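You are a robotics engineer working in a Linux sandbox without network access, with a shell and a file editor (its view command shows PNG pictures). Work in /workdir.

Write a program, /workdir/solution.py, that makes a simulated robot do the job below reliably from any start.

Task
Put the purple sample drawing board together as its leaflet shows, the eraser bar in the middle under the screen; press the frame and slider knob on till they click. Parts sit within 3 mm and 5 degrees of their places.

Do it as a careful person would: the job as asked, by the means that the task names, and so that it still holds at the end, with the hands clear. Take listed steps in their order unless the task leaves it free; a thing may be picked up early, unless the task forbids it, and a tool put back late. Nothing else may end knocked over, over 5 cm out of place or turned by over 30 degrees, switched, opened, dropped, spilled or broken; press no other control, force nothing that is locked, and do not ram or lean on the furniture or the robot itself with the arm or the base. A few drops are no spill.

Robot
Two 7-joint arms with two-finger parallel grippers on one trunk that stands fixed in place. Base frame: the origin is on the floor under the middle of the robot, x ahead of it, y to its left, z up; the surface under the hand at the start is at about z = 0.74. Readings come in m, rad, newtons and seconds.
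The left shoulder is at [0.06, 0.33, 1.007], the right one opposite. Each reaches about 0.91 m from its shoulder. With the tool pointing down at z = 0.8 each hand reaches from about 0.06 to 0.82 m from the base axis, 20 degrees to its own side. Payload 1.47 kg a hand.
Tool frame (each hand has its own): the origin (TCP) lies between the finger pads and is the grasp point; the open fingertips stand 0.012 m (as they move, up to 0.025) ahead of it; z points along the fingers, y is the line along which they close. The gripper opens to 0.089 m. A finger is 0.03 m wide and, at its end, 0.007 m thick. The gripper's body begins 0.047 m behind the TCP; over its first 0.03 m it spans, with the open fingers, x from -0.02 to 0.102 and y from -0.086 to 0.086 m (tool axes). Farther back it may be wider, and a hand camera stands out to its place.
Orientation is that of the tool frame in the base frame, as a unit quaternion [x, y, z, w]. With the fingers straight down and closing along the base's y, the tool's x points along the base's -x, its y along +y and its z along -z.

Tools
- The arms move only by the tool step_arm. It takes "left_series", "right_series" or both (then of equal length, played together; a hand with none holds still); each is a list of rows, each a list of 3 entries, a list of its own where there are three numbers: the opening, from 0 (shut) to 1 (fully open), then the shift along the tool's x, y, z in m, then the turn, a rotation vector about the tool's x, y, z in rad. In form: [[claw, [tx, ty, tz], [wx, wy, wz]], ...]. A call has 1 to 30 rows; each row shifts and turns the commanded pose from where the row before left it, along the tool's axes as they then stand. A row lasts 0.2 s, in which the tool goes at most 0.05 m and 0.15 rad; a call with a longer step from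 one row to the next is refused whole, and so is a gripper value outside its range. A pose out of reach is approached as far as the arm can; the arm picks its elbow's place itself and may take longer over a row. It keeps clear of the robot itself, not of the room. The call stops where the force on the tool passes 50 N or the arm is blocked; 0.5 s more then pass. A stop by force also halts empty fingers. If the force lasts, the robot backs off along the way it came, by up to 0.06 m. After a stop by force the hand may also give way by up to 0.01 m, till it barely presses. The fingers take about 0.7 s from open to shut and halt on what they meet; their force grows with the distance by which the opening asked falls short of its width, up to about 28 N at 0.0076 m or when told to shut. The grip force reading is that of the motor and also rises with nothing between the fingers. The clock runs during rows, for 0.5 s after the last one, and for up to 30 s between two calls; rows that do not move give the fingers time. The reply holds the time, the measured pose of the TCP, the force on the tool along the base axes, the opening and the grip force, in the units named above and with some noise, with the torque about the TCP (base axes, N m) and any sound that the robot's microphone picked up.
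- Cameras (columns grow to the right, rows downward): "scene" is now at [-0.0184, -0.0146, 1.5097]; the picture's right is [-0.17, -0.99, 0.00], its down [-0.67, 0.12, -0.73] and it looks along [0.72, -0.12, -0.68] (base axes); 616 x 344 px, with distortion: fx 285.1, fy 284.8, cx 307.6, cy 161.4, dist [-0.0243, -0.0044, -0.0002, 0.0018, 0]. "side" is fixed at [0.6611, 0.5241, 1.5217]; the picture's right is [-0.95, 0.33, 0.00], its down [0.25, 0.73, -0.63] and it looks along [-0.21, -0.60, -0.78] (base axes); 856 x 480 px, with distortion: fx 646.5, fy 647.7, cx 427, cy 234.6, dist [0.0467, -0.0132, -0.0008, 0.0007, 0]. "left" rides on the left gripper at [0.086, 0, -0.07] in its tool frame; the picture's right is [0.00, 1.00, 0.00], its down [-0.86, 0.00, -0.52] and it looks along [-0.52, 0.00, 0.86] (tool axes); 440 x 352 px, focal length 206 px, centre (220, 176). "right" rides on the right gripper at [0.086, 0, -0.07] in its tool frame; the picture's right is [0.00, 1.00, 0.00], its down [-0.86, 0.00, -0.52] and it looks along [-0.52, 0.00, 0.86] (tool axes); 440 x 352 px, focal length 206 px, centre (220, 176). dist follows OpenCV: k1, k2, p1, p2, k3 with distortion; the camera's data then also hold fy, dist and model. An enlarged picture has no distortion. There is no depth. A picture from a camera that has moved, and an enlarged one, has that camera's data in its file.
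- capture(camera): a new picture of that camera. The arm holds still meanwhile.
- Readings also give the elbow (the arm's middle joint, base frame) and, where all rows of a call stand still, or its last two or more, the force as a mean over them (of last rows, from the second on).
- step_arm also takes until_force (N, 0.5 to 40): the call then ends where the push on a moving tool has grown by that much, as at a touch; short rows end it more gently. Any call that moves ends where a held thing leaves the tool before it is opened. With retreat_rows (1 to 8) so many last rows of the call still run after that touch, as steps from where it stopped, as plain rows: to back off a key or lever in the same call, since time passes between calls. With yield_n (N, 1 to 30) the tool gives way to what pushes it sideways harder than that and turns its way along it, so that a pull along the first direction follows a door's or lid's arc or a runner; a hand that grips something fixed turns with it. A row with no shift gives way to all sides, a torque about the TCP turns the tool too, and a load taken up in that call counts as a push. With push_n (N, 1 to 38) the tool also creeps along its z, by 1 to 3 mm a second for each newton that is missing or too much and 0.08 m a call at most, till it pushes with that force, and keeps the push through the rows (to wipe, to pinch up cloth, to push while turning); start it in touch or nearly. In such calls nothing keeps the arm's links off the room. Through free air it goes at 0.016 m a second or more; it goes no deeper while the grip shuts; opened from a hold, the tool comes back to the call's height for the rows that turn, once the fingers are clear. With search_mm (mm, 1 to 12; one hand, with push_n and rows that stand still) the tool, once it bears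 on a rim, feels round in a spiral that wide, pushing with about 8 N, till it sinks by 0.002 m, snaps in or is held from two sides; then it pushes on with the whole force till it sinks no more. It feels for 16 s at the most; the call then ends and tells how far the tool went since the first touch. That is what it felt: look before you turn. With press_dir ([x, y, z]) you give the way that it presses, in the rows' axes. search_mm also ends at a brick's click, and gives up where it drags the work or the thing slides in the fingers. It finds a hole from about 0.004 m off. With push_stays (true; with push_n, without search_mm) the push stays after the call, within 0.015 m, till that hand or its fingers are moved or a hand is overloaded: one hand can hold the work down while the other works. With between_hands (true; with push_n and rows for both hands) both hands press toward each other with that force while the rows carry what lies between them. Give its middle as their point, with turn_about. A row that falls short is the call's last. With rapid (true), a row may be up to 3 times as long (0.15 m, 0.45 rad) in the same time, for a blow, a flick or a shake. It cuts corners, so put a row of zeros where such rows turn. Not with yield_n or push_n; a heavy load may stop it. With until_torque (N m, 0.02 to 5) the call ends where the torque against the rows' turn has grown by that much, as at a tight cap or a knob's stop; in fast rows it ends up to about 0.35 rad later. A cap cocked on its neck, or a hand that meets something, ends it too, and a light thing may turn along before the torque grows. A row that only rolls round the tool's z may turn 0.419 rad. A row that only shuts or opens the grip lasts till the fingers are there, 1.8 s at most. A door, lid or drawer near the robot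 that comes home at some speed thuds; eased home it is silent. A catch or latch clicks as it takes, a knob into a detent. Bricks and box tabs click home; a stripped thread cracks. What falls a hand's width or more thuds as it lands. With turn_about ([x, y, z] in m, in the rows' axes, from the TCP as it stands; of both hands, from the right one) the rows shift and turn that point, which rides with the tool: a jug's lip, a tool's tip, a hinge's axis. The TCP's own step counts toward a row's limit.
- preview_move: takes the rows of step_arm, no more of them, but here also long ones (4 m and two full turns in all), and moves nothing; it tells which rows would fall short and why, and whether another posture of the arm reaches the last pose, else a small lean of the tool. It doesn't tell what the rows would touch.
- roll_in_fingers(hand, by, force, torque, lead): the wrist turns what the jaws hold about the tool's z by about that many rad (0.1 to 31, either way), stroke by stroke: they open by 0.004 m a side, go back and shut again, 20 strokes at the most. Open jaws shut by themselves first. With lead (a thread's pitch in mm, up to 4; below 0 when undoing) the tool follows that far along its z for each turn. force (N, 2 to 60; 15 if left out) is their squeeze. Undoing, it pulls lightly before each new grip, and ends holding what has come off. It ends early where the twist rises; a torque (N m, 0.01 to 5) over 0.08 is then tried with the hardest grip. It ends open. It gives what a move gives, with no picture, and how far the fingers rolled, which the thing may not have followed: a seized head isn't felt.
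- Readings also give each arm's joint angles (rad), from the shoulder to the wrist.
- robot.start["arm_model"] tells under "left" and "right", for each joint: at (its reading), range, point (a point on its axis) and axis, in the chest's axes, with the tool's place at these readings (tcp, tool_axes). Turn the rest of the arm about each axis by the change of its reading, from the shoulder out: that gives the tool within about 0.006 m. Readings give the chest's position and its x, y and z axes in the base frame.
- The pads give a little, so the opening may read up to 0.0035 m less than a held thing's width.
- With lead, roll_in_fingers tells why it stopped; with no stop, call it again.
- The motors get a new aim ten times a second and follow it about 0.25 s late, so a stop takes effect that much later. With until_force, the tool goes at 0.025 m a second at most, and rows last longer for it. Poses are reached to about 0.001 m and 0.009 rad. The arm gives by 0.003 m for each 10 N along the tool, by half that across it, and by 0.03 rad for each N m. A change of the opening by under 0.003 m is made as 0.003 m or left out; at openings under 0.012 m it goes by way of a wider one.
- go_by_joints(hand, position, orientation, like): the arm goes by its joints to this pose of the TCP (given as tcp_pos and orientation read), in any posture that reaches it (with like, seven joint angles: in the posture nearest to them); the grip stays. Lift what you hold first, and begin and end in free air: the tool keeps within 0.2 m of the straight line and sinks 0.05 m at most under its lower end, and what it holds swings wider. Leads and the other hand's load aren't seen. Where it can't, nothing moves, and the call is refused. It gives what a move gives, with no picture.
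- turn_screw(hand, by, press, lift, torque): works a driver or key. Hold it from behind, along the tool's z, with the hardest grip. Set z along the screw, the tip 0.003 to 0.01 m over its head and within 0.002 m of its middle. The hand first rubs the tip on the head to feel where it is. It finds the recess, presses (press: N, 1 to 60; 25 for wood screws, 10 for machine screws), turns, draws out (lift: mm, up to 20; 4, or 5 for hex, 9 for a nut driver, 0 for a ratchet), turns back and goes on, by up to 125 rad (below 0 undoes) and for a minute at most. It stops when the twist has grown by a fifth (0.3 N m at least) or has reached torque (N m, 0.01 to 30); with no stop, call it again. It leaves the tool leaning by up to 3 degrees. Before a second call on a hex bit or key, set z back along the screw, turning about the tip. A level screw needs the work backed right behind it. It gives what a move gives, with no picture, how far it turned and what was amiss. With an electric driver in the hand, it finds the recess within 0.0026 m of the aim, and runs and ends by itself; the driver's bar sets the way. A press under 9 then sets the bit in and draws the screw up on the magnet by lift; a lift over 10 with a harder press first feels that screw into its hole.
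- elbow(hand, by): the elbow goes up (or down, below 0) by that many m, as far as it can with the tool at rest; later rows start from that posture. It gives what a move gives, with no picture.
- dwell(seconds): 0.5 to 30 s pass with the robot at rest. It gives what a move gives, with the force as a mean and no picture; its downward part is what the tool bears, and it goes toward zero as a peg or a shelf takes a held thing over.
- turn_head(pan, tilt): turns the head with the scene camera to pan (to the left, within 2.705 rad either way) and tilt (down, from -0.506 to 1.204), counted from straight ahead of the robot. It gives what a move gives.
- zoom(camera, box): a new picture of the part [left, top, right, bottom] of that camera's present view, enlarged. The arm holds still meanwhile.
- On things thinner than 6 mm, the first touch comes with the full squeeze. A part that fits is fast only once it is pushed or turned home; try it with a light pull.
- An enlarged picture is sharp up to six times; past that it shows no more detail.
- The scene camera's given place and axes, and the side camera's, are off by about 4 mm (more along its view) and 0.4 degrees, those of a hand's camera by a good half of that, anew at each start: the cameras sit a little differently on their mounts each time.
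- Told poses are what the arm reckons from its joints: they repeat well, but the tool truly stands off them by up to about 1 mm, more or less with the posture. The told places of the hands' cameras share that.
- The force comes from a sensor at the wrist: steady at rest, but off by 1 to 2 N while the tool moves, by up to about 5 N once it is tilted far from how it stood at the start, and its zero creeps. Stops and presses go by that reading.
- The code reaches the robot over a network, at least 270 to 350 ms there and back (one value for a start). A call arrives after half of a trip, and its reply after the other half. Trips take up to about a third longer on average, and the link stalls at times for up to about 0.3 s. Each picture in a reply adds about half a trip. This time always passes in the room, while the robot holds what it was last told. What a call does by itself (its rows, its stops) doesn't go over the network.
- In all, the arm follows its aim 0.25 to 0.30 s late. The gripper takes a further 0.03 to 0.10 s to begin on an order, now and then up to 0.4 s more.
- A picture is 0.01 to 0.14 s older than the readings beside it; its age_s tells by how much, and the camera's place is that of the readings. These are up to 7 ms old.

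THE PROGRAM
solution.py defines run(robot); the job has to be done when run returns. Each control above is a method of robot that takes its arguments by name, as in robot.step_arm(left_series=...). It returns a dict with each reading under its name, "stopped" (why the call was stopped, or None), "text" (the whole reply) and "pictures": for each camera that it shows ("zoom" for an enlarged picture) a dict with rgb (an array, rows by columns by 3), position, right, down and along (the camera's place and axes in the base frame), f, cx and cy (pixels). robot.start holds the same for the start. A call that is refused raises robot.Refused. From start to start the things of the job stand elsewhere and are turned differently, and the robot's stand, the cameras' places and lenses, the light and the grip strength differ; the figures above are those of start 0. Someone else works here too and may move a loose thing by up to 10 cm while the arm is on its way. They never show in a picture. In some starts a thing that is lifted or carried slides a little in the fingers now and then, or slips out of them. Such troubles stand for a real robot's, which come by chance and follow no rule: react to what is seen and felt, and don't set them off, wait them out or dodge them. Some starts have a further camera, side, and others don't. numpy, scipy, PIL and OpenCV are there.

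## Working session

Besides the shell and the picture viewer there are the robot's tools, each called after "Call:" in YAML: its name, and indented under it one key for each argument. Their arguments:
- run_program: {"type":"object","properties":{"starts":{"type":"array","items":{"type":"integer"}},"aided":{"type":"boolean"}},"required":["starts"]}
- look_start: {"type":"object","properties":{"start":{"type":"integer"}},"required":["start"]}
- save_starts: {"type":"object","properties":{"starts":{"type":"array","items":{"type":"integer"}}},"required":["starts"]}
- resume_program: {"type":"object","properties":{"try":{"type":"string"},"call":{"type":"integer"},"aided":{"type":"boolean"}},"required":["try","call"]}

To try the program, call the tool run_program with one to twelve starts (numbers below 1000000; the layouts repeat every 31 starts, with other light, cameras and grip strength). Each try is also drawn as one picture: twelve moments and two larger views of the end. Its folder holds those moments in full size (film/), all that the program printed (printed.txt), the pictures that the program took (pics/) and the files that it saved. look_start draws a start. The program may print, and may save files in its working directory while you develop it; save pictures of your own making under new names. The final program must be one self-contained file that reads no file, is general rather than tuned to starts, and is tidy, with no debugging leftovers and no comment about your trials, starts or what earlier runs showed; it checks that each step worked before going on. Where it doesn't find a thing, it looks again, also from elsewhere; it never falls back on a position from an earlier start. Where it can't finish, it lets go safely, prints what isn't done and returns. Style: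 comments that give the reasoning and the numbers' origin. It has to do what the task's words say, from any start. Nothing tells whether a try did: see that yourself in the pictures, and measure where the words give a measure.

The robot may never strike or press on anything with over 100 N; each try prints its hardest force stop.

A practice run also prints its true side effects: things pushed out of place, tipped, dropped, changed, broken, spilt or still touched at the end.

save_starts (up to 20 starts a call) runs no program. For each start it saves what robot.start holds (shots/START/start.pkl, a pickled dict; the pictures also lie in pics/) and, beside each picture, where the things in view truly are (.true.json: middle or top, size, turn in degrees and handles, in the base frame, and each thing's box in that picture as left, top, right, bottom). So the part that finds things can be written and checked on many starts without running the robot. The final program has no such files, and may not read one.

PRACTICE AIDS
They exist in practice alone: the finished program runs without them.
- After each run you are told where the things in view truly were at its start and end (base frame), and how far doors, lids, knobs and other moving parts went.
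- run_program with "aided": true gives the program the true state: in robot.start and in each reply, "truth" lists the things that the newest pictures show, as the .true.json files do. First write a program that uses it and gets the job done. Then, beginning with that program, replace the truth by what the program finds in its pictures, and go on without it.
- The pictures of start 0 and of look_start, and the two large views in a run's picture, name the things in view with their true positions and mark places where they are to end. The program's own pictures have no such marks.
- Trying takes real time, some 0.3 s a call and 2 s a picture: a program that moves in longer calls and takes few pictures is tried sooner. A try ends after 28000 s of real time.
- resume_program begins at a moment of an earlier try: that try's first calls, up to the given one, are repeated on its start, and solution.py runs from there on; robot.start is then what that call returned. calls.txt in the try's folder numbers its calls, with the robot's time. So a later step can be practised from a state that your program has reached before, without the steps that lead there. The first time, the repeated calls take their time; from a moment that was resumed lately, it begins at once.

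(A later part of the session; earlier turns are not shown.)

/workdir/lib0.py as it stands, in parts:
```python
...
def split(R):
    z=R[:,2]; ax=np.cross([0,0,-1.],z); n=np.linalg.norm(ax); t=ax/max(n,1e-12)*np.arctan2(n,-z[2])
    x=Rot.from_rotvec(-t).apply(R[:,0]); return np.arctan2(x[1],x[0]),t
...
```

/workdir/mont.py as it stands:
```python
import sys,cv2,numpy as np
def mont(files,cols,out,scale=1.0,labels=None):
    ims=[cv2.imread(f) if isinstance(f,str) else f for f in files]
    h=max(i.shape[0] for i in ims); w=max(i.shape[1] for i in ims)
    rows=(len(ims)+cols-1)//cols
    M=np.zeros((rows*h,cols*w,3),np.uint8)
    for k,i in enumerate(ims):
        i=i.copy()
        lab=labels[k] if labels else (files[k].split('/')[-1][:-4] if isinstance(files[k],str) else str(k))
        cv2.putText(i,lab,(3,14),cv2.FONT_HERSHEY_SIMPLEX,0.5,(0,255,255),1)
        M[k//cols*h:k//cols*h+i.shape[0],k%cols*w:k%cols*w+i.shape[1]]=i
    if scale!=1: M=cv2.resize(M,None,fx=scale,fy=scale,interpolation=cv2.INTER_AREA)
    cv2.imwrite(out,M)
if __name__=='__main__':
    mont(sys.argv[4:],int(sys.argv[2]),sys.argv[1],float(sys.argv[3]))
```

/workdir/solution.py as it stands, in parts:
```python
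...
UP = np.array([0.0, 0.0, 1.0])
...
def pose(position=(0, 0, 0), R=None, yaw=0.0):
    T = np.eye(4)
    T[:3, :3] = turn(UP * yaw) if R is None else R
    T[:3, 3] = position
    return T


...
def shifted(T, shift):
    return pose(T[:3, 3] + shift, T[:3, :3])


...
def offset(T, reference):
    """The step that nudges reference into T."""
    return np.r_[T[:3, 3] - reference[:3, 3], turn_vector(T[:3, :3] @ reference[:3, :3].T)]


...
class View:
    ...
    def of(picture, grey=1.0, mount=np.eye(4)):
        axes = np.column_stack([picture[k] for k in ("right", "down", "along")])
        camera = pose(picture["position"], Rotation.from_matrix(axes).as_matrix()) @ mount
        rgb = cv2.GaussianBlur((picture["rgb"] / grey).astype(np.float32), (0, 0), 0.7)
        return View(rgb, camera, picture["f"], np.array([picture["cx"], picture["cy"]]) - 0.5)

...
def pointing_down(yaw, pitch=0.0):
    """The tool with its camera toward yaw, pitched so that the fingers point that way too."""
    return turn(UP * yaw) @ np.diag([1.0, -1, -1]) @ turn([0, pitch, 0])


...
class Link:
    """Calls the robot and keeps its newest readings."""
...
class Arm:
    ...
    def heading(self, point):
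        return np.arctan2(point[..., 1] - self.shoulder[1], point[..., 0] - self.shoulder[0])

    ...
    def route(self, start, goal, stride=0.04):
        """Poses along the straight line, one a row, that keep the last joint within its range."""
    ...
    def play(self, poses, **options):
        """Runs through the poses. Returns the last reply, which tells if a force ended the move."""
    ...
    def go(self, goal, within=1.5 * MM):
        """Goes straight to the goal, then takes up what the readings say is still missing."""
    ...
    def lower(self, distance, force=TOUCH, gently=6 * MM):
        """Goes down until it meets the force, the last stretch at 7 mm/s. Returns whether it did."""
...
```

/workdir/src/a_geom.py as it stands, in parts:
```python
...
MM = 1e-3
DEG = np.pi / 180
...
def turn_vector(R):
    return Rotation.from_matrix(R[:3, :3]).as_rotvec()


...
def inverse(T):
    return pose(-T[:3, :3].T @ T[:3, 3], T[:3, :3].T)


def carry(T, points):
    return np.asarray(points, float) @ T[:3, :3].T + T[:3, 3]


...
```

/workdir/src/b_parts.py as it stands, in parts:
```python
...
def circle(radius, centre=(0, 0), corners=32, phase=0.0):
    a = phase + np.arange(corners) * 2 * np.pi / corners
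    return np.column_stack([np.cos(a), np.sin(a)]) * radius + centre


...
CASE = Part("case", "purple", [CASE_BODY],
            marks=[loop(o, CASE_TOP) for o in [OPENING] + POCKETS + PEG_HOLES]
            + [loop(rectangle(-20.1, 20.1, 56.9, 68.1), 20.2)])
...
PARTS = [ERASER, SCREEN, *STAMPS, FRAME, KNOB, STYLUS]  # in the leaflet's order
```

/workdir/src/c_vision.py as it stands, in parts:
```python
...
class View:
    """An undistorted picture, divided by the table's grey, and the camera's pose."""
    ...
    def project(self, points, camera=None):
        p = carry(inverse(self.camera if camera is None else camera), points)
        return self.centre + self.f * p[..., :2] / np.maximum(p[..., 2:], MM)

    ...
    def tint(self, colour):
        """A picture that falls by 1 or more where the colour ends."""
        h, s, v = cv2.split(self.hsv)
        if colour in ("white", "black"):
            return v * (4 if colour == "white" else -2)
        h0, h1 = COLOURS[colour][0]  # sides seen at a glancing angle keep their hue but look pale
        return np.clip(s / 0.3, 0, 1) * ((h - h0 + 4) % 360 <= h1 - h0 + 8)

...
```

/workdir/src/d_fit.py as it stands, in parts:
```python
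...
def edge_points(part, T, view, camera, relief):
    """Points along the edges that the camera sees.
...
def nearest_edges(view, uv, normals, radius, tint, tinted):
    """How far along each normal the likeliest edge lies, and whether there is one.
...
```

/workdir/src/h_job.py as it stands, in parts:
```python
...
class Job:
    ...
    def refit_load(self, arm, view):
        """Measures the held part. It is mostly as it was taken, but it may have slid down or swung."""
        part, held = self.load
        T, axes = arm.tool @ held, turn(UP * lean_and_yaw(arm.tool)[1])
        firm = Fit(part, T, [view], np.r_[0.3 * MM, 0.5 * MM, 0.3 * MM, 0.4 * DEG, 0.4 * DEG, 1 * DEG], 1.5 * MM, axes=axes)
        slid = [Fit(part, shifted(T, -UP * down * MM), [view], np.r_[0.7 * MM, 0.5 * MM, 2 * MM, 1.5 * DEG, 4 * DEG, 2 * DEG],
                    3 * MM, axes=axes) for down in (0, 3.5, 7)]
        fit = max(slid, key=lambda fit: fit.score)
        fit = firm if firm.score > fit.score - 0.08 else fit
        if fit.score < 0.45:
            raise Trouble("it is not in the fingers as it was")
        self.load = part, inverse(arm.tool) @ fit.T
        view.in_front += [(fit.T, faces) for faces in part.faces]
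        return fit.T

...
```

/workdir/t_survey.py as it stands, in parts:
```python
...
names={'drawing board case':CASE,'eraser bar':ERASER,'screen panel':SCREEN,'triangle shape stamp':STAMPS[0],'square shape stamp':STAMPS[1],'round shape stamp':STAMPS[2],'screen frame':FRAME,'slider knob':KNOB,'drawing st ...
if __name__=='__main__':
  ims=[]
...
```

```bash
cd /workdir; python3 summ.py runs/020_*; ls runs/020_start0/ov | tr '\n' ' '; grep -n "fit 1[0-9][0-9]" runs/020_start0/log.txt | head -40
```

```text
020_start0:
  [15]eraser lh1p0c0.4 v2.5 (0.2,-0.2)
  [57]screen lh0p16c2.4 v-0.1 (0.6,-0.3)
  [95]triang rh0p0c0.0 v1.0 (0.6,-0.5)
  [128]square lh0p0c0.0 v3.6 (0.3,-0.5)
  [163]round lh0p16c2.1 v4.0 (0.5,-1.4)
  [193]frame rh2p0c0.0 v1.1 (0.4,1.4) rh0p0c0.0 *snap@21.8 (0.1,0.2)
  [246]knob rh0p0c0.9 v1.5 (0.2,1.6) rh0p0c0.0 *snap@14.4 (0.7,0.4)
  [300]stylus rh0p0c4.1 v2.6 (0.6,0.5) inspect (0.4,-0.2) (0.3,-1.0) (0.5,-1.3) slider 0.8
  calls 358 real 530
020_start12:
  [14]eraser lh2p0c0.9 v0.1 (0.4,-0.5)
  [56]screen lh0p16r-3c5.6 v0.2 (0.6,-0.4)
  [87]triang rh0p0c0.0 v4.8 v-0.5 (0.6,-0.3)
  [124]square rh0p0c0.0 [130]!grasp it is no longer where it was
  [138]square lh0p0c0.0 v0.1 (0.1,-0.6)
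  [174]round rh0p0c0.0 v0.2 (0.5,-1.2)
  [206]frame rh3p0c0.0 v1.8 (0.3,1.3) rh0p0c0.0 *snap@23.2 (0.1,0.1)
  [261]knob rh0p24c2.4 v1.5 (0.8,1.6) rh0p0c0.0 *snap@12.5 (1.2,0.3)
  [313]stylus lh0p0c3.9 v4.4 (1.5,0.8) inspect (0.3,0.7) (0.3,-0.7) (0.3,-1.1) slider 0.5
  calls 366 real 563
020_start25:
  [14]eraser lh1p0c0.0 v0.4 (0.1,-0.2)
  [51]screen lh0p0r3c5.2 v4.4 (0.2,-0.3)
  [85]triang rh0p0c1.1 v3.2 (0.8,-1.3)
  [120]square rh0p0c0.0 v-0.2 (0.4,-0.9)
  [158]round rh0p16c1.9 [164]!grasp it is no longer where it was
  [172]round rh0p0c0.9 v0.2 (0.3,-1.4)
  [204]frame rh3p0c0.5 v5.3 (0.2,1.4) rh0p0c0.0 *snap@22.3 (0.2,0.1)
  [258]knob lh0p0c1.4 v-0.3 (0.7,1.7) lh0p0c0.0 *snap@16.3 (1.8,0.3)
  [320]stylus lh0p0c2.4 v3.9 (0.8,0.6) inspect (0.7,-1.1) (0.5,-1.2) (0.4,-1.4) slider 1.8 lh0p0c1.1 slider 0.7
  calls 392 real 591
008_survey.jpg 010_case.jpg 013_case.jpg 015_case.jpg 015_survey.jpg 017_eraser.jpg 019_eraser.jpg 023_case.jpg 025_case.jpg 027_case.jpg 030_eraser.jpg 042_case.jpg 042_eraser.jpg 045_case.jpg 045_eraser.jpg 055_case.jpg 055_eraser.jpg 057_case.jpg 057_eraser.jpg 059_screen.jpg 061_screen.jpg 063_screen.jpg 074_case.jpg 074_screen.jpg 077_case.jpg 077_screen.jpg 092_case.jpg 092_screen.jpg 095_case.jpg 095_screen.jpg 099_triangle.jpg 101_triangle.jpg 104_triangle.jpg 114_case.jpg 114_triangle.jpg 117_case.jpg 117_triangle.jpg 126_case.jpg 126_triangle.jpg 128_case.jpg 128_triangle.jpg 131_square.jpg 133_square.jpg 135_square.jpg 147_case.jpg 147_square.jpg 150_case.jpg 150_square.jpg 152_case.jpg 152_square.jpg 161_case.jpg 161_square.jpg 163_case.jpg 163_square.jpg 165_round.jpg 167_round.jpg 169_round.jpg 179_case.jpg 179_round.jpg 182_case.jpg 182_round.jpg 191_case.jpg 191_round.jpg 193_case.jpg 193_round.jpg 197_frame.jpg 199_frame.jpg 202_frame.jpg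 212_case.jpg 212_frame.jpg 215_case.jpg 215_frame.jpg 225_case.jpg 225_frame.jpg 227_case.jpg 227_frame.jpg 244_case.jpg 244_frame.jpg 246_case.jpg 246_frame.jpg 248_case.jpg 248_eraser.jpg 250_case.jpg 250_eraser.jpg 252_knob.jpg 254_knob.jpg 256_knob.jpg 265_case.jpg 265_knob.jpg 268_case.jpg 268_knob.jpg 282_case.jpg 282_knob.jpg 284_case.jpg 284_knob.jpg 298_case.jpg 298_knob.jpg 300_case.jpg 300_knob.jpg 304_stylus.jpg 306_stylus.jpg 310_stylus.jpg 321_case.jpg 321_stylus.jpg 324_case.jpg 324_stylus.jpg 337_case.jpg 337_stylus.jpg 339_case.jpg 339_stylus.jpg 342_case.jpg 342_triangle.jpg 344_case.jpg 344_triangle.jpg 346_case.jpg 346_square.jpg 348_case.jpg 348_square.jpg 351_case.jpg 351_round.jpg 353_case.jpg 353_round.jpg 355_case.jpg 355_knob.jpg 357_case.jpg 357_knob.jpg 68:[105]     fit 104 triangle stamp [0.97] 220 d [0.83 0.17 0.33 0.06 0.   0.09] z 0.4 tilt 0.1
71:[114]     fit 114 triangle stamp [0.79 0.92 0.86 0.25] 37 d [ 0.08 -0.46  0.7  -0.42  1.88 -0.72] z 31.3 tilt 1.8
72:[114]     fit 114 case [0.77 0.87 0.88] 124 d [-1.22 -1.33  0.01  0.    0.   -0.01] z 0.2 tilt 0.0
75:[117]     fit 117 triangle stamp [0.97 0.97 0.95 0.37] 38 d [ 0.1   0.06 -0.06 -0.    0.04  0.09] z 22.6 tilt 0.1
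76:[117]     fit 117 case [0.75 0.75 0.63] 125 d [0.37 0.31 0.09 0.   0.   0.03] z 0.3 tilt 0.0
84:[128]     fit 126 case [0.83 0.84 0.83] 625 d [-0.1  -0.09 -0.02  0.    0.   -0.02] z 0.3 tilt 0.0
85:[128]     fit 126 triangle stamp [0.88 0.9  0.86 0.72 0.8  0.91 0.8  0.8  0.92] 185 d [-0.11 -0.49 -0.47  0.   -0.01  0.95] z 12.8 tilt 0.0
89:[133]     fit 131 square stamp [0.44 0.94 0.94 0.94 0.94 0.93 0.74 0.94] 357 d [ 1.48  4.86  0.65  0.46 -1.31  0.05] z 0.6 tilt 1.4
93:[137]     fit 135 square stamp [0.91] 246 d [ 0.02 -0.02  0.13 -0.04 -0.01  0.07] z 0.1 tilt 0.0
96:[147]     fit 147 square stamp [0.86 0.82 0.88 0.42] 40 d [ 0.15  0.54 -1.5  -5.82 -1.08  0.01] z 28.6 tilt 6.1
97:[147]     fit 147 case [0.86 0.86 0.86] 152 d [ 0.93  1.04 -0.21 -0.    0.    0.04] z 0.1 tilt 0.0
100:[150]     fit 150 square stamp [0.42 0.7  0.67 0.76] 41 d [-0.27  0.47 -3.49 -6.42 -1.75 -0.25] z 18.7 tilt 6.9
101:[150]     fit 150 case [0.83 0.82 0.83] 101 d [-0.02 -0.17  0.06  0.    0.    0.03] z 0.2 tilt 0.0
103:[152]     fit 152 square stamp [0.88 0.9  0.78 0.33] 42 d [ 0.11 -0.2   0.48 -0.48  0.07 -0.4 ] z 22.9 tilt 0.6
104:[152]     fit 152 case [0.89] 45 d [ 0.34  0.   -0.16 -0.   -0.   -0.04] z 0.0 tilt 0.0
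112:[163]     fit 161 case [0.86 0.86 0.85] 631 d [-0.26 -0.03  0.33  0.    0.01 -0.  ] z 0.3 tilt 0.0
113:[163]     fit 161 square stamp [0.93 0.94 0.93 0.88 0.86 0.91 0.88 0.94 0.94] 220 d [-0.49 -0.23 -0.08 -1.87 -0.05  0.46] z 12.9 tilt 1.9
117:[167]     fit 165 round stamp [0.94 0.94 0.94 0.94 0.94 0.85 0.86 0.94] 319 d [ 3.69  1.57 -0.24 -0.09 -0.23 -0.66] z -0.3 tilt 0.3
121:[170]     fit 169 round stamp [0.96] 246 d [ 0.01 -0.19 -0.07 -0.07 -0.11 -0.06] z -0.1 tilt 0.1
124:[179]     fit 179 round stamp [0.67 0.67 0.65 0.29] 27 d [ 0.05  0.12  0.06 -0.06  0.01  0.  ] z 30.4 tilt 0.2
125:[179]     fit 179 case [0.87 0.95] 159 d [-0.33 -0.01 -0.01  0.   -0.   -0.37] z 0.3 tilt 0.0
128:[182]     fit 182 round stamp [0.68 0.62 0.62 0.3 ] 25 d [ 0.02 -0.17 -0.06  0.07  0.01 -0.  ] z 22.1 tilt 0.2
129:[182]     fit 182 case [0.98] 145 d [-0.02 -0.12  0.03  0.    0.    0.03] z 0.4 tilt 0.0
137:[193]     fit 191 case [0.92] 468 d [ 0.22  0.07  0.03  0.   -0.    0.19] z 0.4 tilt 0.0
138:[193]     fit 191 round stamp [0.94 0.94 0.87 0.94 0.77 0.72 0.89 0.95 0.96] 159 d [ 0.01 -0.54 -1.35  0.01 -0.02 60.45] z 12.0 tilt 0.0
142:[199]     fit 197 frame [0.96 0.96 0.96 0.96 0.96 0.96 0.96 0.96] 936 d [-1.08 -1.9   0.13 -1.11 -0.7  -0.27] z -0.3 tilt 0.3
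```

```bash
cd /workdir; python3 mont.py tmp/m.png 3 1.3 runs/020_start0/ov/{114_triangle,147_square,150_square,179_round,265_knob,321_stylus}.jpg; python3 -c "
from PIL import Image; print(Image.open('/workdir/tmp/m.png').size)"
```

```text
(1716, 915)
```

View /workdir/tmp/m.png

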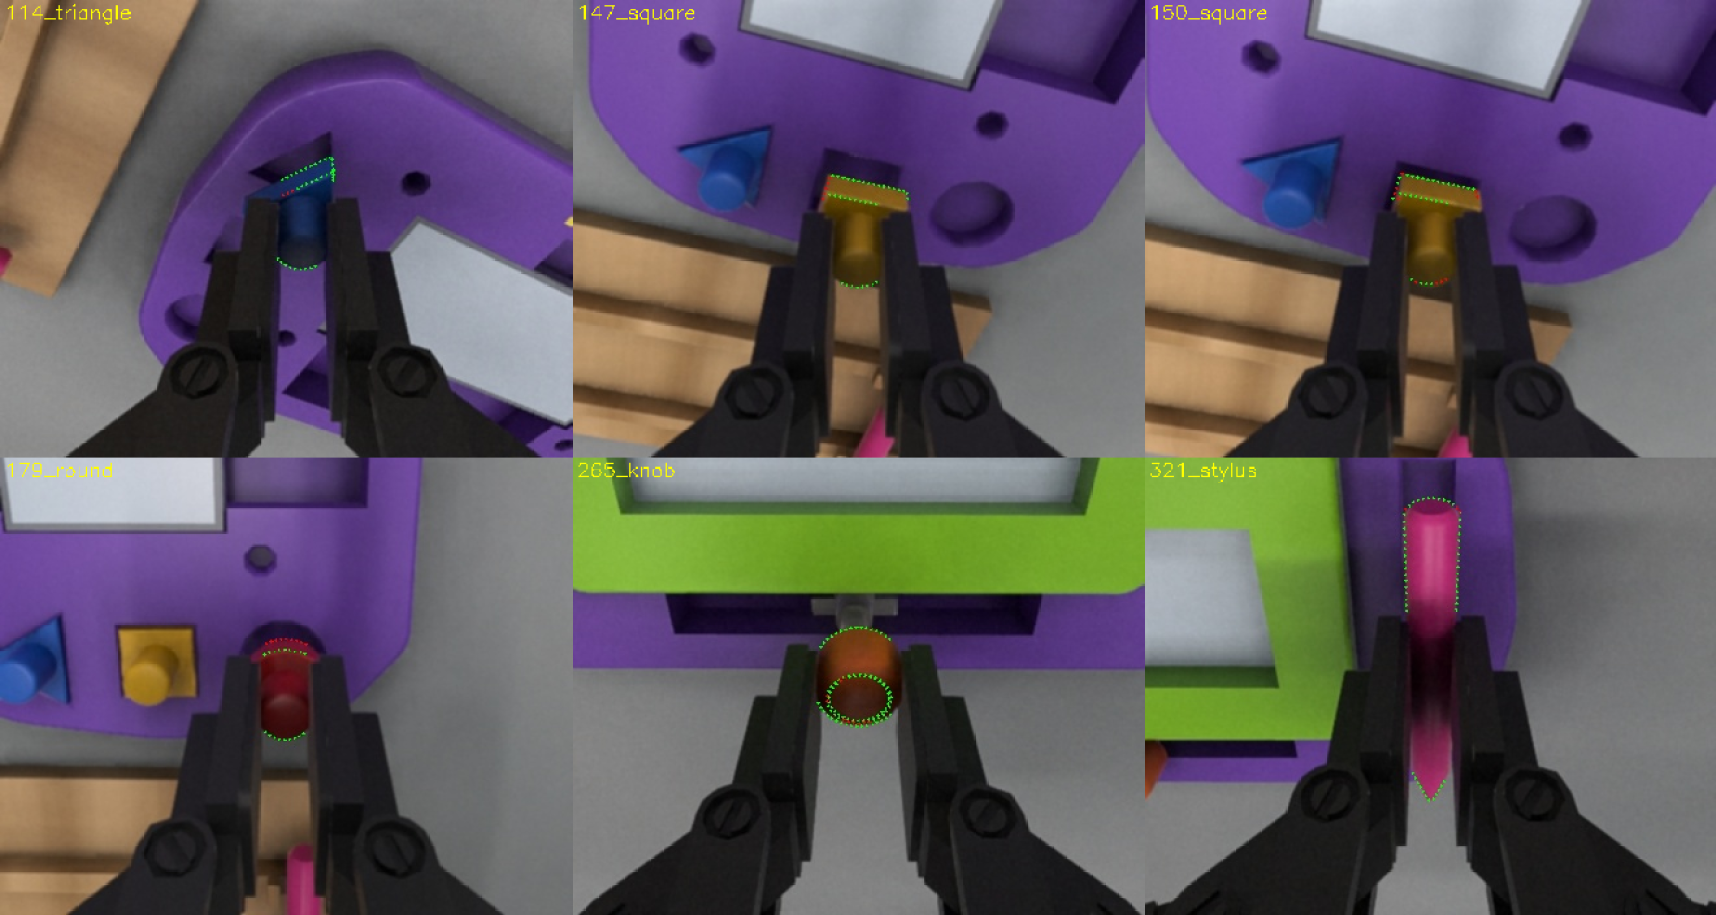

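```bash
cd /workdir; cat > tmp/crop.py <<'E'
import cv2,numpy as np,sys
fs=sys.argv[2:]; out=[]
for f in fs:
    im=cv2.imread(f); h,w=im.shape[:2]; s=int(sys.argv[1])
    c=im[h//2-s:h//2+s,w//2-s:w//2+s]; c=cv2.resize(c,(560,560),interpolation=cv2.INTER_CUBIC); c=np.clip(c.astype(float)*1.4,0,255).astype(np.uint8)
    cv2.putText(c,f.split('/')[-1],(4,16),0,0.5,(0,255,255)); out.append(c)
while len(out)%3: out.append(out[0]*0)
cv2.imwrite('tmp/m.png',np.vstack([np.hstack(out[i:i+3]) for i in range(0,len(out),3)]))
E
python3 tmp/crop.py 70 runs/020_start0/ov/{165_round,167_round,169_round,179_round,191_round,193_round}.jpg
```

```text
(no output)
```

View /workdir/tmp/m.png

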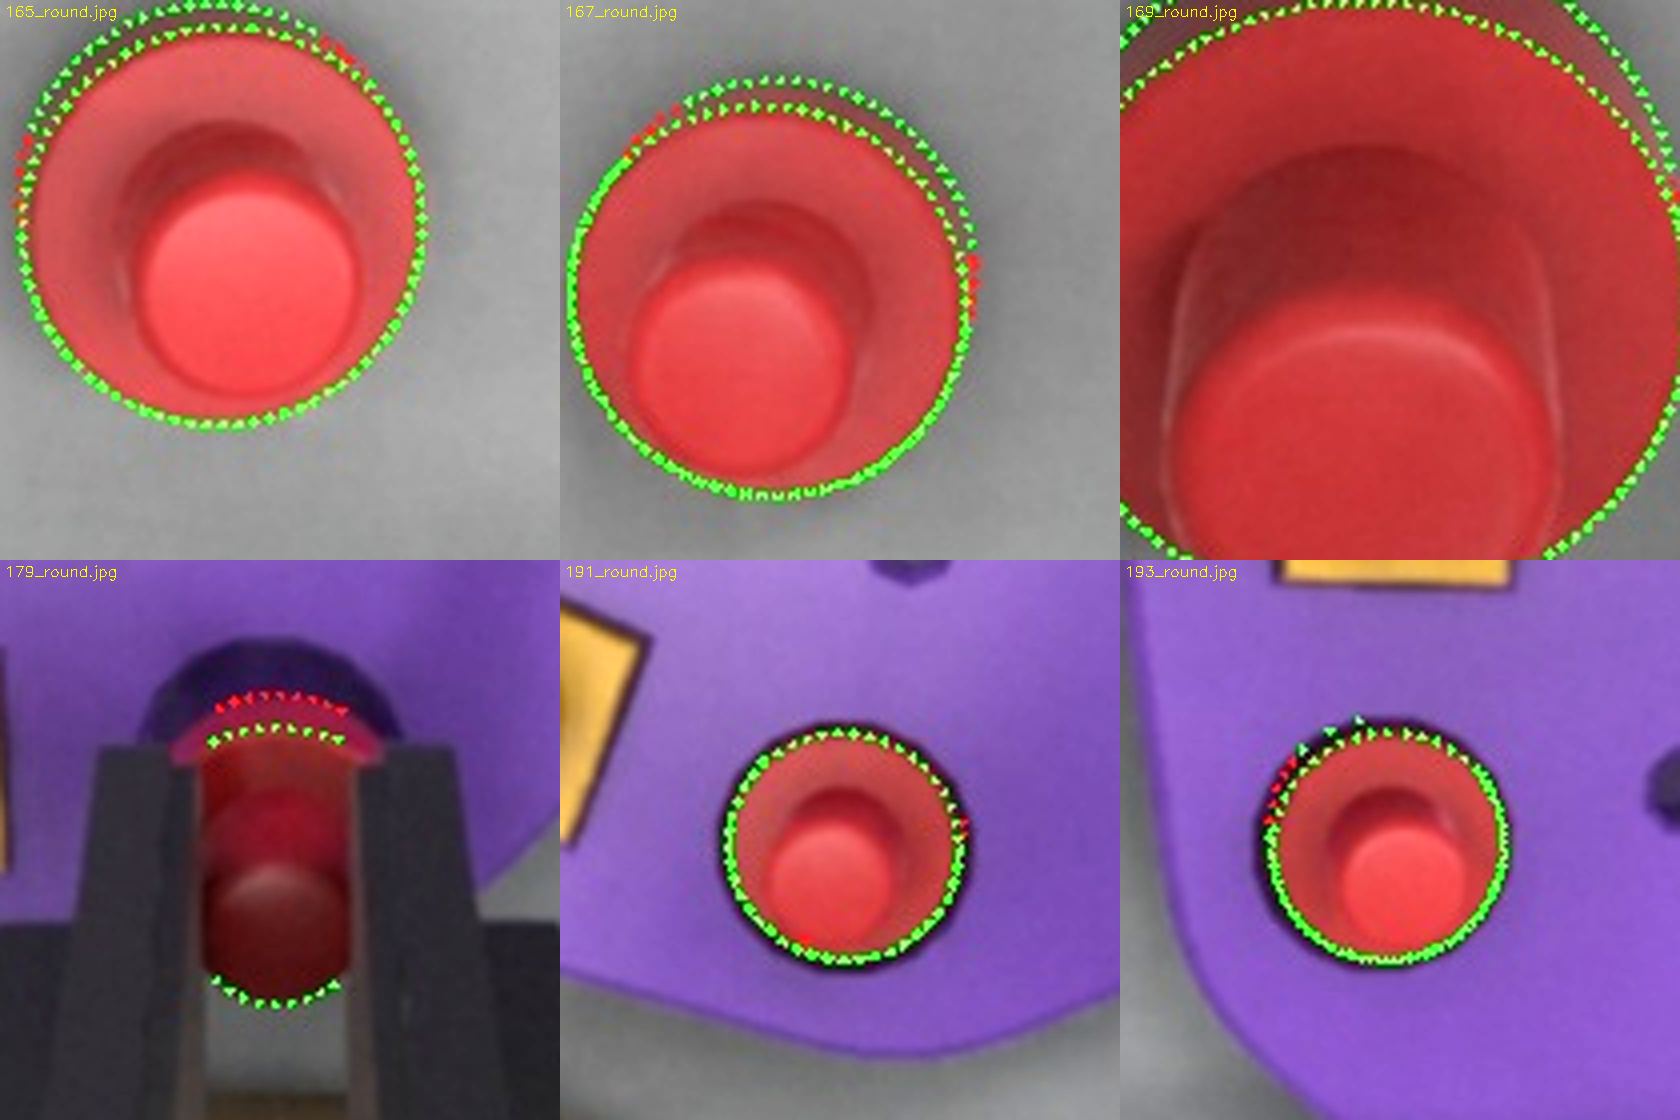

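```bash
cd /workdir; cat > t_held.py <<'E'
import pickle,glob,sys,numpy as np,cv2
src=''.join(open(f).read() for f in sorted(glob.glob('src/[a-g]_*.py'))); exec(src)
np.set_printoptions(suppress=True,precision=2,linewidth=170)
BY={p.name:p for p in PARTS+[CASE]}
def load(f):
    d=pickle.load(open(f,'rb')); v=View(d['rgb'].astype(np.float32),d['camera'],d['f'],d['centre']); v.in_front=d['in_front']; d['view']=v; d['P']=BY[d['part']]; return d
def draw(d,T,s=70,gain=200,label=''):
    v=d['view']; part=d['P']
    P,uv,N,t=edge_points(part,T,v,v.camera,None)
    c=v.project(carry(T,part.middle)); k=280/s
    M=np.array([[k,0,280-k*c[0]],[0,k,280-k*c[1]]])
    im=cv2.warpAffine(np.clip(v.rgb*gain,0,255).astype(np.uint8)[...,::-1],M,(560,560),flags=cv2.INTER_CUBIC)
    if len(P):
        e,ok=nearest_edges(v,uv,N,2.5,v.tint(part.colour),t)
        for p,o in zip(uv,ok&(abs(e)<1.1)): cv2.circle(im,tuple(np.round((p*k+M[:,2])*16).astype(int)),20,(0,255,0) if o else (0,255,255),-1,shift=4)
    cv2.putText(im,label,(4,16),0,0.5,(0,255,255)); return im
def sheet(ims,n=3,f='tmp/m.png'):
    while len(ims)%n: ims.append(ims[0]*0)
    cv2.imwrite(f,np.vstack([np.hstack(ims[i:i+n]) for i in range(0,len(ims),n)]))
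if __name__=='__main__':
    sheet([draw(d,d['tool']@d['held'],label=f[-14:]) for f in sys.argv[1:] for d in [load(f)]])
E
python3 t_held.py runs/020_start0/held/{174,179,182,142,147,150}.pkl
```

```text
(no output)
```

View /workdir/tmp/m.png

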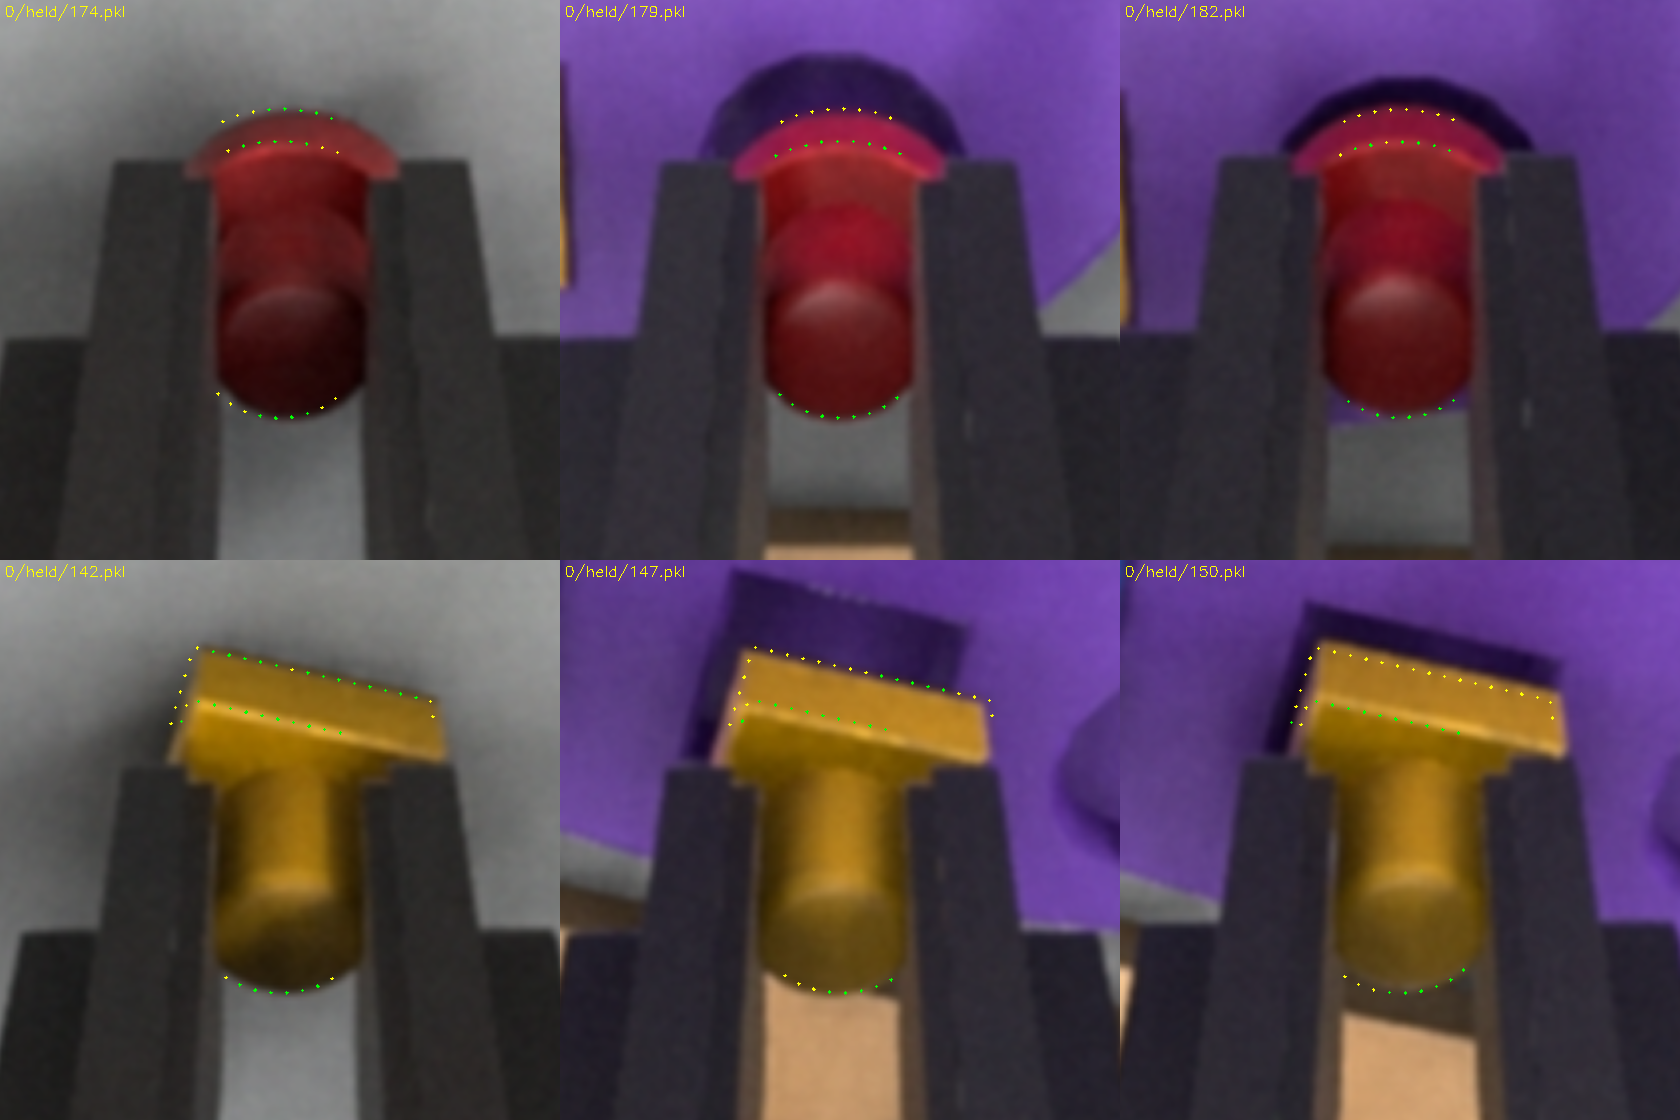

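```bash
cd /workdir; cat > tmp/e1.py <<'E'
exec(open('t_held.py').read().split("if __name__")[0])
for f in sorted(glob.glob('runs/020_start0/held/*.pkl')):
    d=load(f); c=inverse(d['tool'])@d['camera']; h=d['held']
    print(f[-7:-4],d['part'][:6],'cam',c[:3,3]/MM,turn_vector(c)/DEG,'held',h[:3,3]/MM,'gap',round(d['gap']/MM,1), 'mid in cam',carry(inverse(d['camera'])@d['tool']@h,d['P'].middle)/MM)
E
python3 tmp/e1.py; sed -n 135,150p runs/020_start0/calls.txt | cut -c1-200
```

```text
038 eraser cam [ 88.76  -0.52 -70.07] [-24.41 -24.23  87.65] held [-0.33  0.23 25.79] gap 12.0 mid in cam [  0.49  33.07 117.74]
042 eraser cam [ 88.33   1.15 -70.43] [-24.45 -24.36  87.67] held [-0.33  0.23 25.79] gap 12.0 mid in cam [ -1.03  32.29 117.89]
045 eraser cam [ 88.65   1.43 -70.2 ] [-24.42 -24.44  87.55] held [-0.56  1.06 25.67] gap 12.0 mid in cam [ -0.46  32.87 117.92]
069 screen cam [ 89.04  -0.22 -69.84] [-24.41 -24.26  87.59] held [-12.63   0.06  25.5 ] gap 58.0 mid in cam [  0.08  38.83 130.73]
074 screen cam [ 89.25  -0.18 -69.88] [-24.47 -24.32  87.57] held [-12.63   0.06  25.5 ] gap 58.0 mid in cam [  0.04  38.81 130.93]
077 screen cam [ 89.26  -0.36 -70.39] [-24.32 -24.31  87.58] held [-12.31  -0.12  25.43] gap 58.0 mid in cam [  0.2   38.55 131.07]
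109 triang cam [ 85.67   0.65 -72.36] [-24.4  -24.37  87.58] held [ 6.88  0.04 35.74] gap 12.4 mid in cam [ -4.39  17.26 123.84]
114 triang cam [ 85.45   0.69 -72.46] [-24.35 -24.41  87.5 ] held [ 6.88  0.04 35.74] gap 12.4 mid in cam [ -4.37  17.01 123.82]
117 triang cam [ 85.21   0.52 -72.22] [-24.3  -24.35  87.44] held [ 6.72  0.48 35.04] gap 12.4 mid in cam [ -3.73  17.25 122.72]
142 square cam [ 89.19   0.89 -70.1 ] [-24.46 -24.43  87.61] held [ 7.4   0.03 35.19] gap 12.4 mid in cam [ -0.84  21.1  123.  ]
147 square cam [ 88.8   -0.53 -70.33] [-24.42 -24.3   87.66] held [ 7.4   0.03 35.19] gap 12.4 mid in cam [  0.5   20.88 122.95]
150 square cam [ 89.48   0.38 -70.13] [-24.47 -24.3   87.65] held [ 7.24 -0.34 35.07] gap 12.4 mid in cam [ -0.87  21.71 123.12]
152 square cam [ 89.47  -0.41 -69.78] [-24.55 -24.35  87.61] held [ 6.69 -0.2  38.56] gap 12.4 mid in cam [ -0.01  21.4  126.84]
174 round  cam [ 89.03   1.1  -69.84] [-24.48 -24.39  87.62] held [-3.8   0.12 39.68] gap 12.4 mid in cam [ -1.07  25.65 131.15]
179 round  cam [ 88.71  -0.15 -69.9 ] [-24.45 -24.28  87.52] held [-3.8   0.12 39.68] gap 12.4 mid in cam [ -0.06  25.53 131.  ]
182 round  cam [ 89.23   0.05 -70.37] [-24.34 -24.27  87.69] held [-3.9   0.07 39.58] gap 12.4 mid in cam [ -0.01  26.09 131.6 ]
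208 frame cam [ 85.69   0.78 -72.52] [-24.28 -24.39  87.58] held [  0.28 -36.21  33.86] gap 22.1 mid in cam [-36.82  22.43 128.39]
212 frame cam [ 84.13   0.24 -72.54] [-24.29 -24.37  87.54] held [  0.28 -36.21  33.86] gap 22.1 mid in cam [-36.36  21.07 127.59]
215 frame cam [ 85.04  -0.07 -72.48] [-24.32 -24.36  87.55] held [ -1.06 -35.81  34.06] gap 22.1 mid in cam [-35.59  22.94 128.88]
261 knob cam [ 85.69   0.36 -72.21] [-24.36 -24.33  87.52] held [ 6.7  -0.01 28.  ] gap 20.8 mid in cam [ -0.48  19.75 120.26]
265 knob cam [ 86.22   0.83 -72.24] [-24.41 -24.47  87.56] held [ 6.7  -0.01 28.  ] gap 20.8 mid in cam [ -0.77  19.94 120.59]
268 knob cam [ 85.47   0.71 -72.31] [-24.41 -24.29  87.47] held [ 6.85  0.93 28.1 ] gap 20.8 mid in cam [ -0.03  19.3  120.23]
316 stylus cam [ 86.03  -0.6  -72.73] [-24.33 -24.19  87.68] held [-3.2  -0.01 22.46] gap 10.8 mid in cam [  0.48  27.57 127.52]
321 stylus cam [ 85.31   0.28 -71.9 ] [-24.38 -24.26  87.5 ] held [-3.2  -0.01 22.46] gap 10.8 mid in cam [ -0.53  27.19 126.48]
324 stylus cam [ 85.75   0.38 -72.5 ] [-24.41 -24.3   87.5 ] held [-3.4   0.76 22.05] gap 10.3 mid in cam [  0.16  27.54 126.99]
135 222.3 s zoom
136 224.1 s step_arm
137 225.1 s step_arm
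138 227.6 s step_arm
139 228.6 s step_arm
140 229.6 s step_arm
141 230.9 s step_arm
142 231.2 s zoom
143 232.6 s step_arm
144 233.9 s step_arm
145 236.1 s step_arm
146 237.3 s step_arm
147 237.6 s zoom
148 239.0 s step_arm
149 240.6 s step_arm
150 240.9 s zoom
```

```bash
cd /workdir; cp solution.py tmp/solution_dev020.py; cat src/[a-e]_*.py > solution.py; cat >> solution.py <<'E'
np.set_printoptions(suppress=True, precision=2, linewidth=170)
def run(robot):
    link = Link(robot); arm = Arm(link, "left")
    goal0 = pose((0.5, 0.1, 0.85), pointing_down(0.0))
    arm.go(goal0)
    for k, d in enumerate([(0, 0, -0.01), (0.03, 0.03, 0), (0, 0, 0.002), (-0.1, 0.1, 0.02)]):
        goal = shifted(arm.aim, np.array(d))
        arm.play(arm.route(arm.aim, goal))
        t0 = arm.tool
        out = [f"move {k}: {(t0 - goal)[:3, 3] / MM}"]
        for i in range(3):
            r = link("zoom", camera="left", box=[100, 100, 300, 260])
            if k == 0 and i == 0: print(list(r.keys()))
            c = View.of(r["pictures"]["zoom"]).camera
            out.append(f"  zoom tcp {(arm.tool - goal)[:3, 3] / MM} cam-in-goal {(inverse(goal) @ c)[:3, 3] / MM} in-tool {(inverse(arm.tool) @ c)[:3, 3] / MM}")
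            if i == 1:
                link("dwell", seconds=0.5); out.append(f"  dwell {(arm.tool - goal)[:3, 3] / MM}")
        print("\n".join(out))
E
```

```text
(no output)
```

Call:
run_program:
  starts: [0]

```text
start 0: the program ran to its end; ended at 21 s after 21 calls; force stops 0; side effects: none; picture: runs/021_start0/film.png
truly, at the start (base frame, m): drawing board case middle [0.607, -0.09, 0.75], turned -90.0 degrees; eraser bar middle [0.501, 0.092, 0.752], turned 170.0 degrees; screen panel middle [0.726, 0.113, 0.76], turned -91.0 degrees; round shape stamp middle [0.74, 0.009, 0.751], turned 97.0 degrees; square shape stamp middle [0.509, 0.221, 0.751], turned 46.0 degrees; triangle shape stamp middle [0.48, -0.154, 0.751], turned -101.0 degrees; drawing stylus middle [0.565, 0.115, 0.761], turned -91.0 degrees; screen frame middle [0.534, -0.29, 0.748], turned -176.0 degrees; slider knob middle [0.743, -0.26, 0.747], turned 93.0 degrees; capital a sign letter middle [0.575, 0.295, 0.765], turned 170.0 degrees; parts rest middle [0.656, 0.114, 0.75], turned -91.0 degrees; capital h sign letter middle [0.56, 0.38, 0.765], turned -78.0 degrees; capital h sign letter middle [0.66, 0.27, 0.765], turned -82.0 degrees; capital b sign letter middle [0.645, 0.345, 0.765], turned -110.0 degrees; drawing board leaflet middle [0.892, -0.1, 0.873], turned -90.0 degrees; capital t sign letter middle [0.555, 0.47, 0.765], turned -125.0 degrees
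truly, at the end (base frame, m): drawing board case middle [0.607, -0.09, 0.75], turned -90.0 degrees; eraser bar middle [0.501, 0.092, 0.752], turned 170.0 degrees; screen panel middle [0.726, 0.113, 0.76], turned -91.0 degrees; round shape stamp middle [0.74, 0.009, 0.751], turned 97.0 degrees; square shape stamp middle [0.509, 0.221, 0.751], turned 46.0 degrees; triangle shape stamp middle [0.48, -0.154, 0.751], turned -101.0 degrees; drawing stylus middle [0.565, 0.115, 0.761], turned -91.0 degrees; screen frame middle [0.534, -0.29, 0.748], turned -176.0 degrees; slider knob middle [0.743, -0.26, 0.747], turned 93.0 degrees; capital a sign letter middle [0.575, 0.295, 0.765], turned 170.0 degrees; capital h sign letter middle [0.56, 0.38, 0.765], turned -78.0 degrees; capital h sign letter middle [0.66, 0.27, 0.765], turned -82.0 degrees; capital b sign letter middle [0.645, 0.345, 0.765], turned -110.0 degrees; parts rest middle [0.656, 0.114, 0.75], turned -91.0 degrees; capital t sign letter middle [0.555, 0.47, 0.765], turned -125.0 degrees; capital p sign letter middle [0.73, 0.335, 0.765], turned -165.0 degrees
['stopped', 'text', '2.20 times; it has an f, cx and cy of its own', 'pictures']
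move 0: [ 0.3 -0.3 -0.7]
  zoom tcp [ 0.3 -0.3 -0.7] cam-in-goal [ 86.2   1.3 -69.5] in-tool [ 85.62   0.97 -70.54]
  zoom tcp [ 0.3 -0.3 -0.7] cam-in-goal [ 86.1   1.2 -69.6] in-tool [ 85.52   0.87 -70.64]
  dwell [ 0.2 -0.1 -0.8]
  zoom tcp [ 0.2 -0.1 -0.8] cam-in-goal [ 86.1   1.2 -69.6] in-tool [ 85.62   1.24 -70.74]
move 1: [-0.2 -0.9 -1. ]
  zoom tcp [-0.2 -0.9 -1. ] cam-in-goal [ 86.1   1.4 -69.3] in-tool [ 86.02   0.61 -70.64]
  zoom tcp [-0.2 -0.9 -1. ] cam-in-goal [ 85.9   1.5 -69.4] in-tool [ 85.82   0.71 -70.74]
  dwell [-0.3 -0.7 -1. ]
  zoom tcp [-0.3 -0.7 -1. ] cam-in-goal [ 85.9   1.6 -69.4] in-tool [ 85.92   1.04 -70.74]
move 2: [-0.2 -0.7 -0.5]
  zoom tcp [-0.2 -0.7 -0.5] cam-in-goal [ 85.9   1.4 -69.4] in-tool [ 85.96   0.98 -70.07]
  zoom tcp [-0.2 -0.7 -0.5] cam-in-goal [ 85.8   1.4 -69.3] in-tool [ 85.86   0.98 -69.97]
  dwell [-0.2 -0.7 -0.7]
  zoom tcp [-0.2 -0.7 -0.7] cam-in-goal [ 85.8   1.4 -69.3] in-tool [ 85.72   0.84 -70.34]
move 3: [-0.2  0.  -1.1]
  zoom tcp [-0.2  0.  -1.1] cam-in-goal [ 86.1   0.8 -69.3] in-tool [ 86.16   1.08 -70.57]
  zoom tcp [-0.2  0.  -1.1] cam-in-goal [ 86.3   1.  -69.3] in-tool [ 86.36   1.28 -70.57]
  dwell [ 0.2 -0.2 -1.1]
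  zoom tcp [ 0.2 -0.2 -1.1] cam-in-goal [ 86.3   1.  -69.3] in-tool [ 85.82   1.08 -70.74]
```

```bash
cd /workdir; cat src/[a-e]_*.py > solution.py; cat >> solution.py <<'E'
np.set_printoptions(suppress=True, precision=2, linewidth=170)
def run(robot):
    link = Link(robot); arm = Arm(link, "left"); rng = np.random.default_rng(1)
    LOG = open("log.txt", "w", buffering=1)
    for k in range(16):
        p = np.array([rng.uniform(0.45, 0.68), rng.uniform(-0.05, 0.25), rng.uniform(0.84, 0.88)])
        goal = pose(p, pointing_down(arm.heading(p) + rng.uniform(-1.5, 1.5)))
        arm.play(arm.route(arm.aim, goal))
        if k % 2:
            goal = shifted(goal, -UP * 0.01); arm.lower(0.01)
        t0 = arm.tool
        def cam():
            return View.of(link("zoom", camera="left", box=[200, 160, 240, 190])["pictures"]["zoom"]).camera
        c0 = cam(); link("dwell", seconds=0.5); t1 = arm.tool; c1 = cam(); link("dwell", seconds=1.5); t2 = arm.tool; c2 = cam()
        o = lambda a, b: offset(a, b) / np.r_[MM, MM, MM, DEG, DEG, DEG]
        print(k, "miss", o(t0, goal)[:3], "creep", o(t1, t0)[:3], o(t2, t1)[:3], "cam creep", o(c1, c0)[:3], o(c2, c1)[:3], "in tool", *[(inverse(t) @ c)[:3, 3] / MM for t, c in ((t0, c0), (t2, c2))], file=LOG)
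E
```

```text
(no output)
```

Call:
run_program:
  starts: [0]

```text
start 0: the program ran to its end; ended at 151 s after 105 calls; force stops 0; side effects: none; picture: runs/022_start0/film.png
truly, at the start (base frame, m): drawing board case middle [0.607, -0.09, 0.75], turned -90.0 degrees; eraser bar middle [0.501, 0.092, 0.752], turned 170.0 degrees; screen panel middle [0.726, 0.113, 0.76], turned -91.0 degrees; round shape stamp middle [0.74, 0.009, 0.751], turned 97.0 degrees; square shape stamp middle [0.509, 0.221, 0.751], turned 46.0 degrees; triangle shape stamp middle [0.48, -0.154, 0.751], turned -101.0 degrees; drawing stylus middle [0.565, 0.115, 0.761], turned -91.0 degrees; screen frame middle [0.534, -0.29, 0.748], turned -176.0 degrees; slider knob middle [0.743, -0.26, 0.747], turned 93.0 degrees; capital a sign letter middle [0.575, 0.295, 0.765], turned 170.0 degrees; parts rest middle [0.656, 0.114, 0.75], turned -91.0 degrees; capital h sign letter middle [0.56, 0.38, 0.765], turned -78.0 degrees; capital h sign letter middle [0.66, 0.27, 0.765], turned -82.0 degrees; capital b sign letter middle [0.645, 0.345, 0.765], turned -110.0 degrees; drawing board leaflet middle [0.892, -0.1, 0.873], turned -90.0 degrees; capital t sign letter middle [0.555, 0.47, 0.765], turned -125.0 degrees
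truly, at the end (base frame, m): drawing board case middle [0.607, -0.09, 0.75], turned -90.0 degrees; eraser bar middle [0.501, 0.092, 0.752], turned 170.0 degrees; screen panel middle [0.726, 0.113, 0.76], turned -91.0 degrees; round shape stamp middle [0.74, 0.009, 0.751], turned 97.0 degrees; square shape stamp middle [0.509, 0.221, 0.751], turned 46.0 degrees; triangle shape stamp middle [0.48, -0.154, 0.751], turned -101.0 degrees; drawing stylus middle [0.565, 0.115, 0.761], turned -91.0 degrees; screen frame middle [0.534, -0.29, 0.748], turned -176.0 degrees; slider knob middle [0.743, -0.26, 0.747], turned 93.0 degrees; parts rest middle [0.656, 0.114, 0.75], turned -91.0 degrees; capital a sign letter middle [0.575, 0.295, 0.765], turned 170.0 degrees; capital h sign letter middle [0.66, 0.27, 0.765], turned -82.0 degrees; drawing board leaflet middle [0.892, -0.1, 0.873], turned -90.0 degrees; capital b sign letter middle [0.645, 0.345, 0.765], turned -110.0 degrees; ring case middle [0.44, -0.595, 0.753], turned -80.0 degrees; capital h sign letter middle [0.56, 0.38, 0.765], turned -78.0 degrees
```

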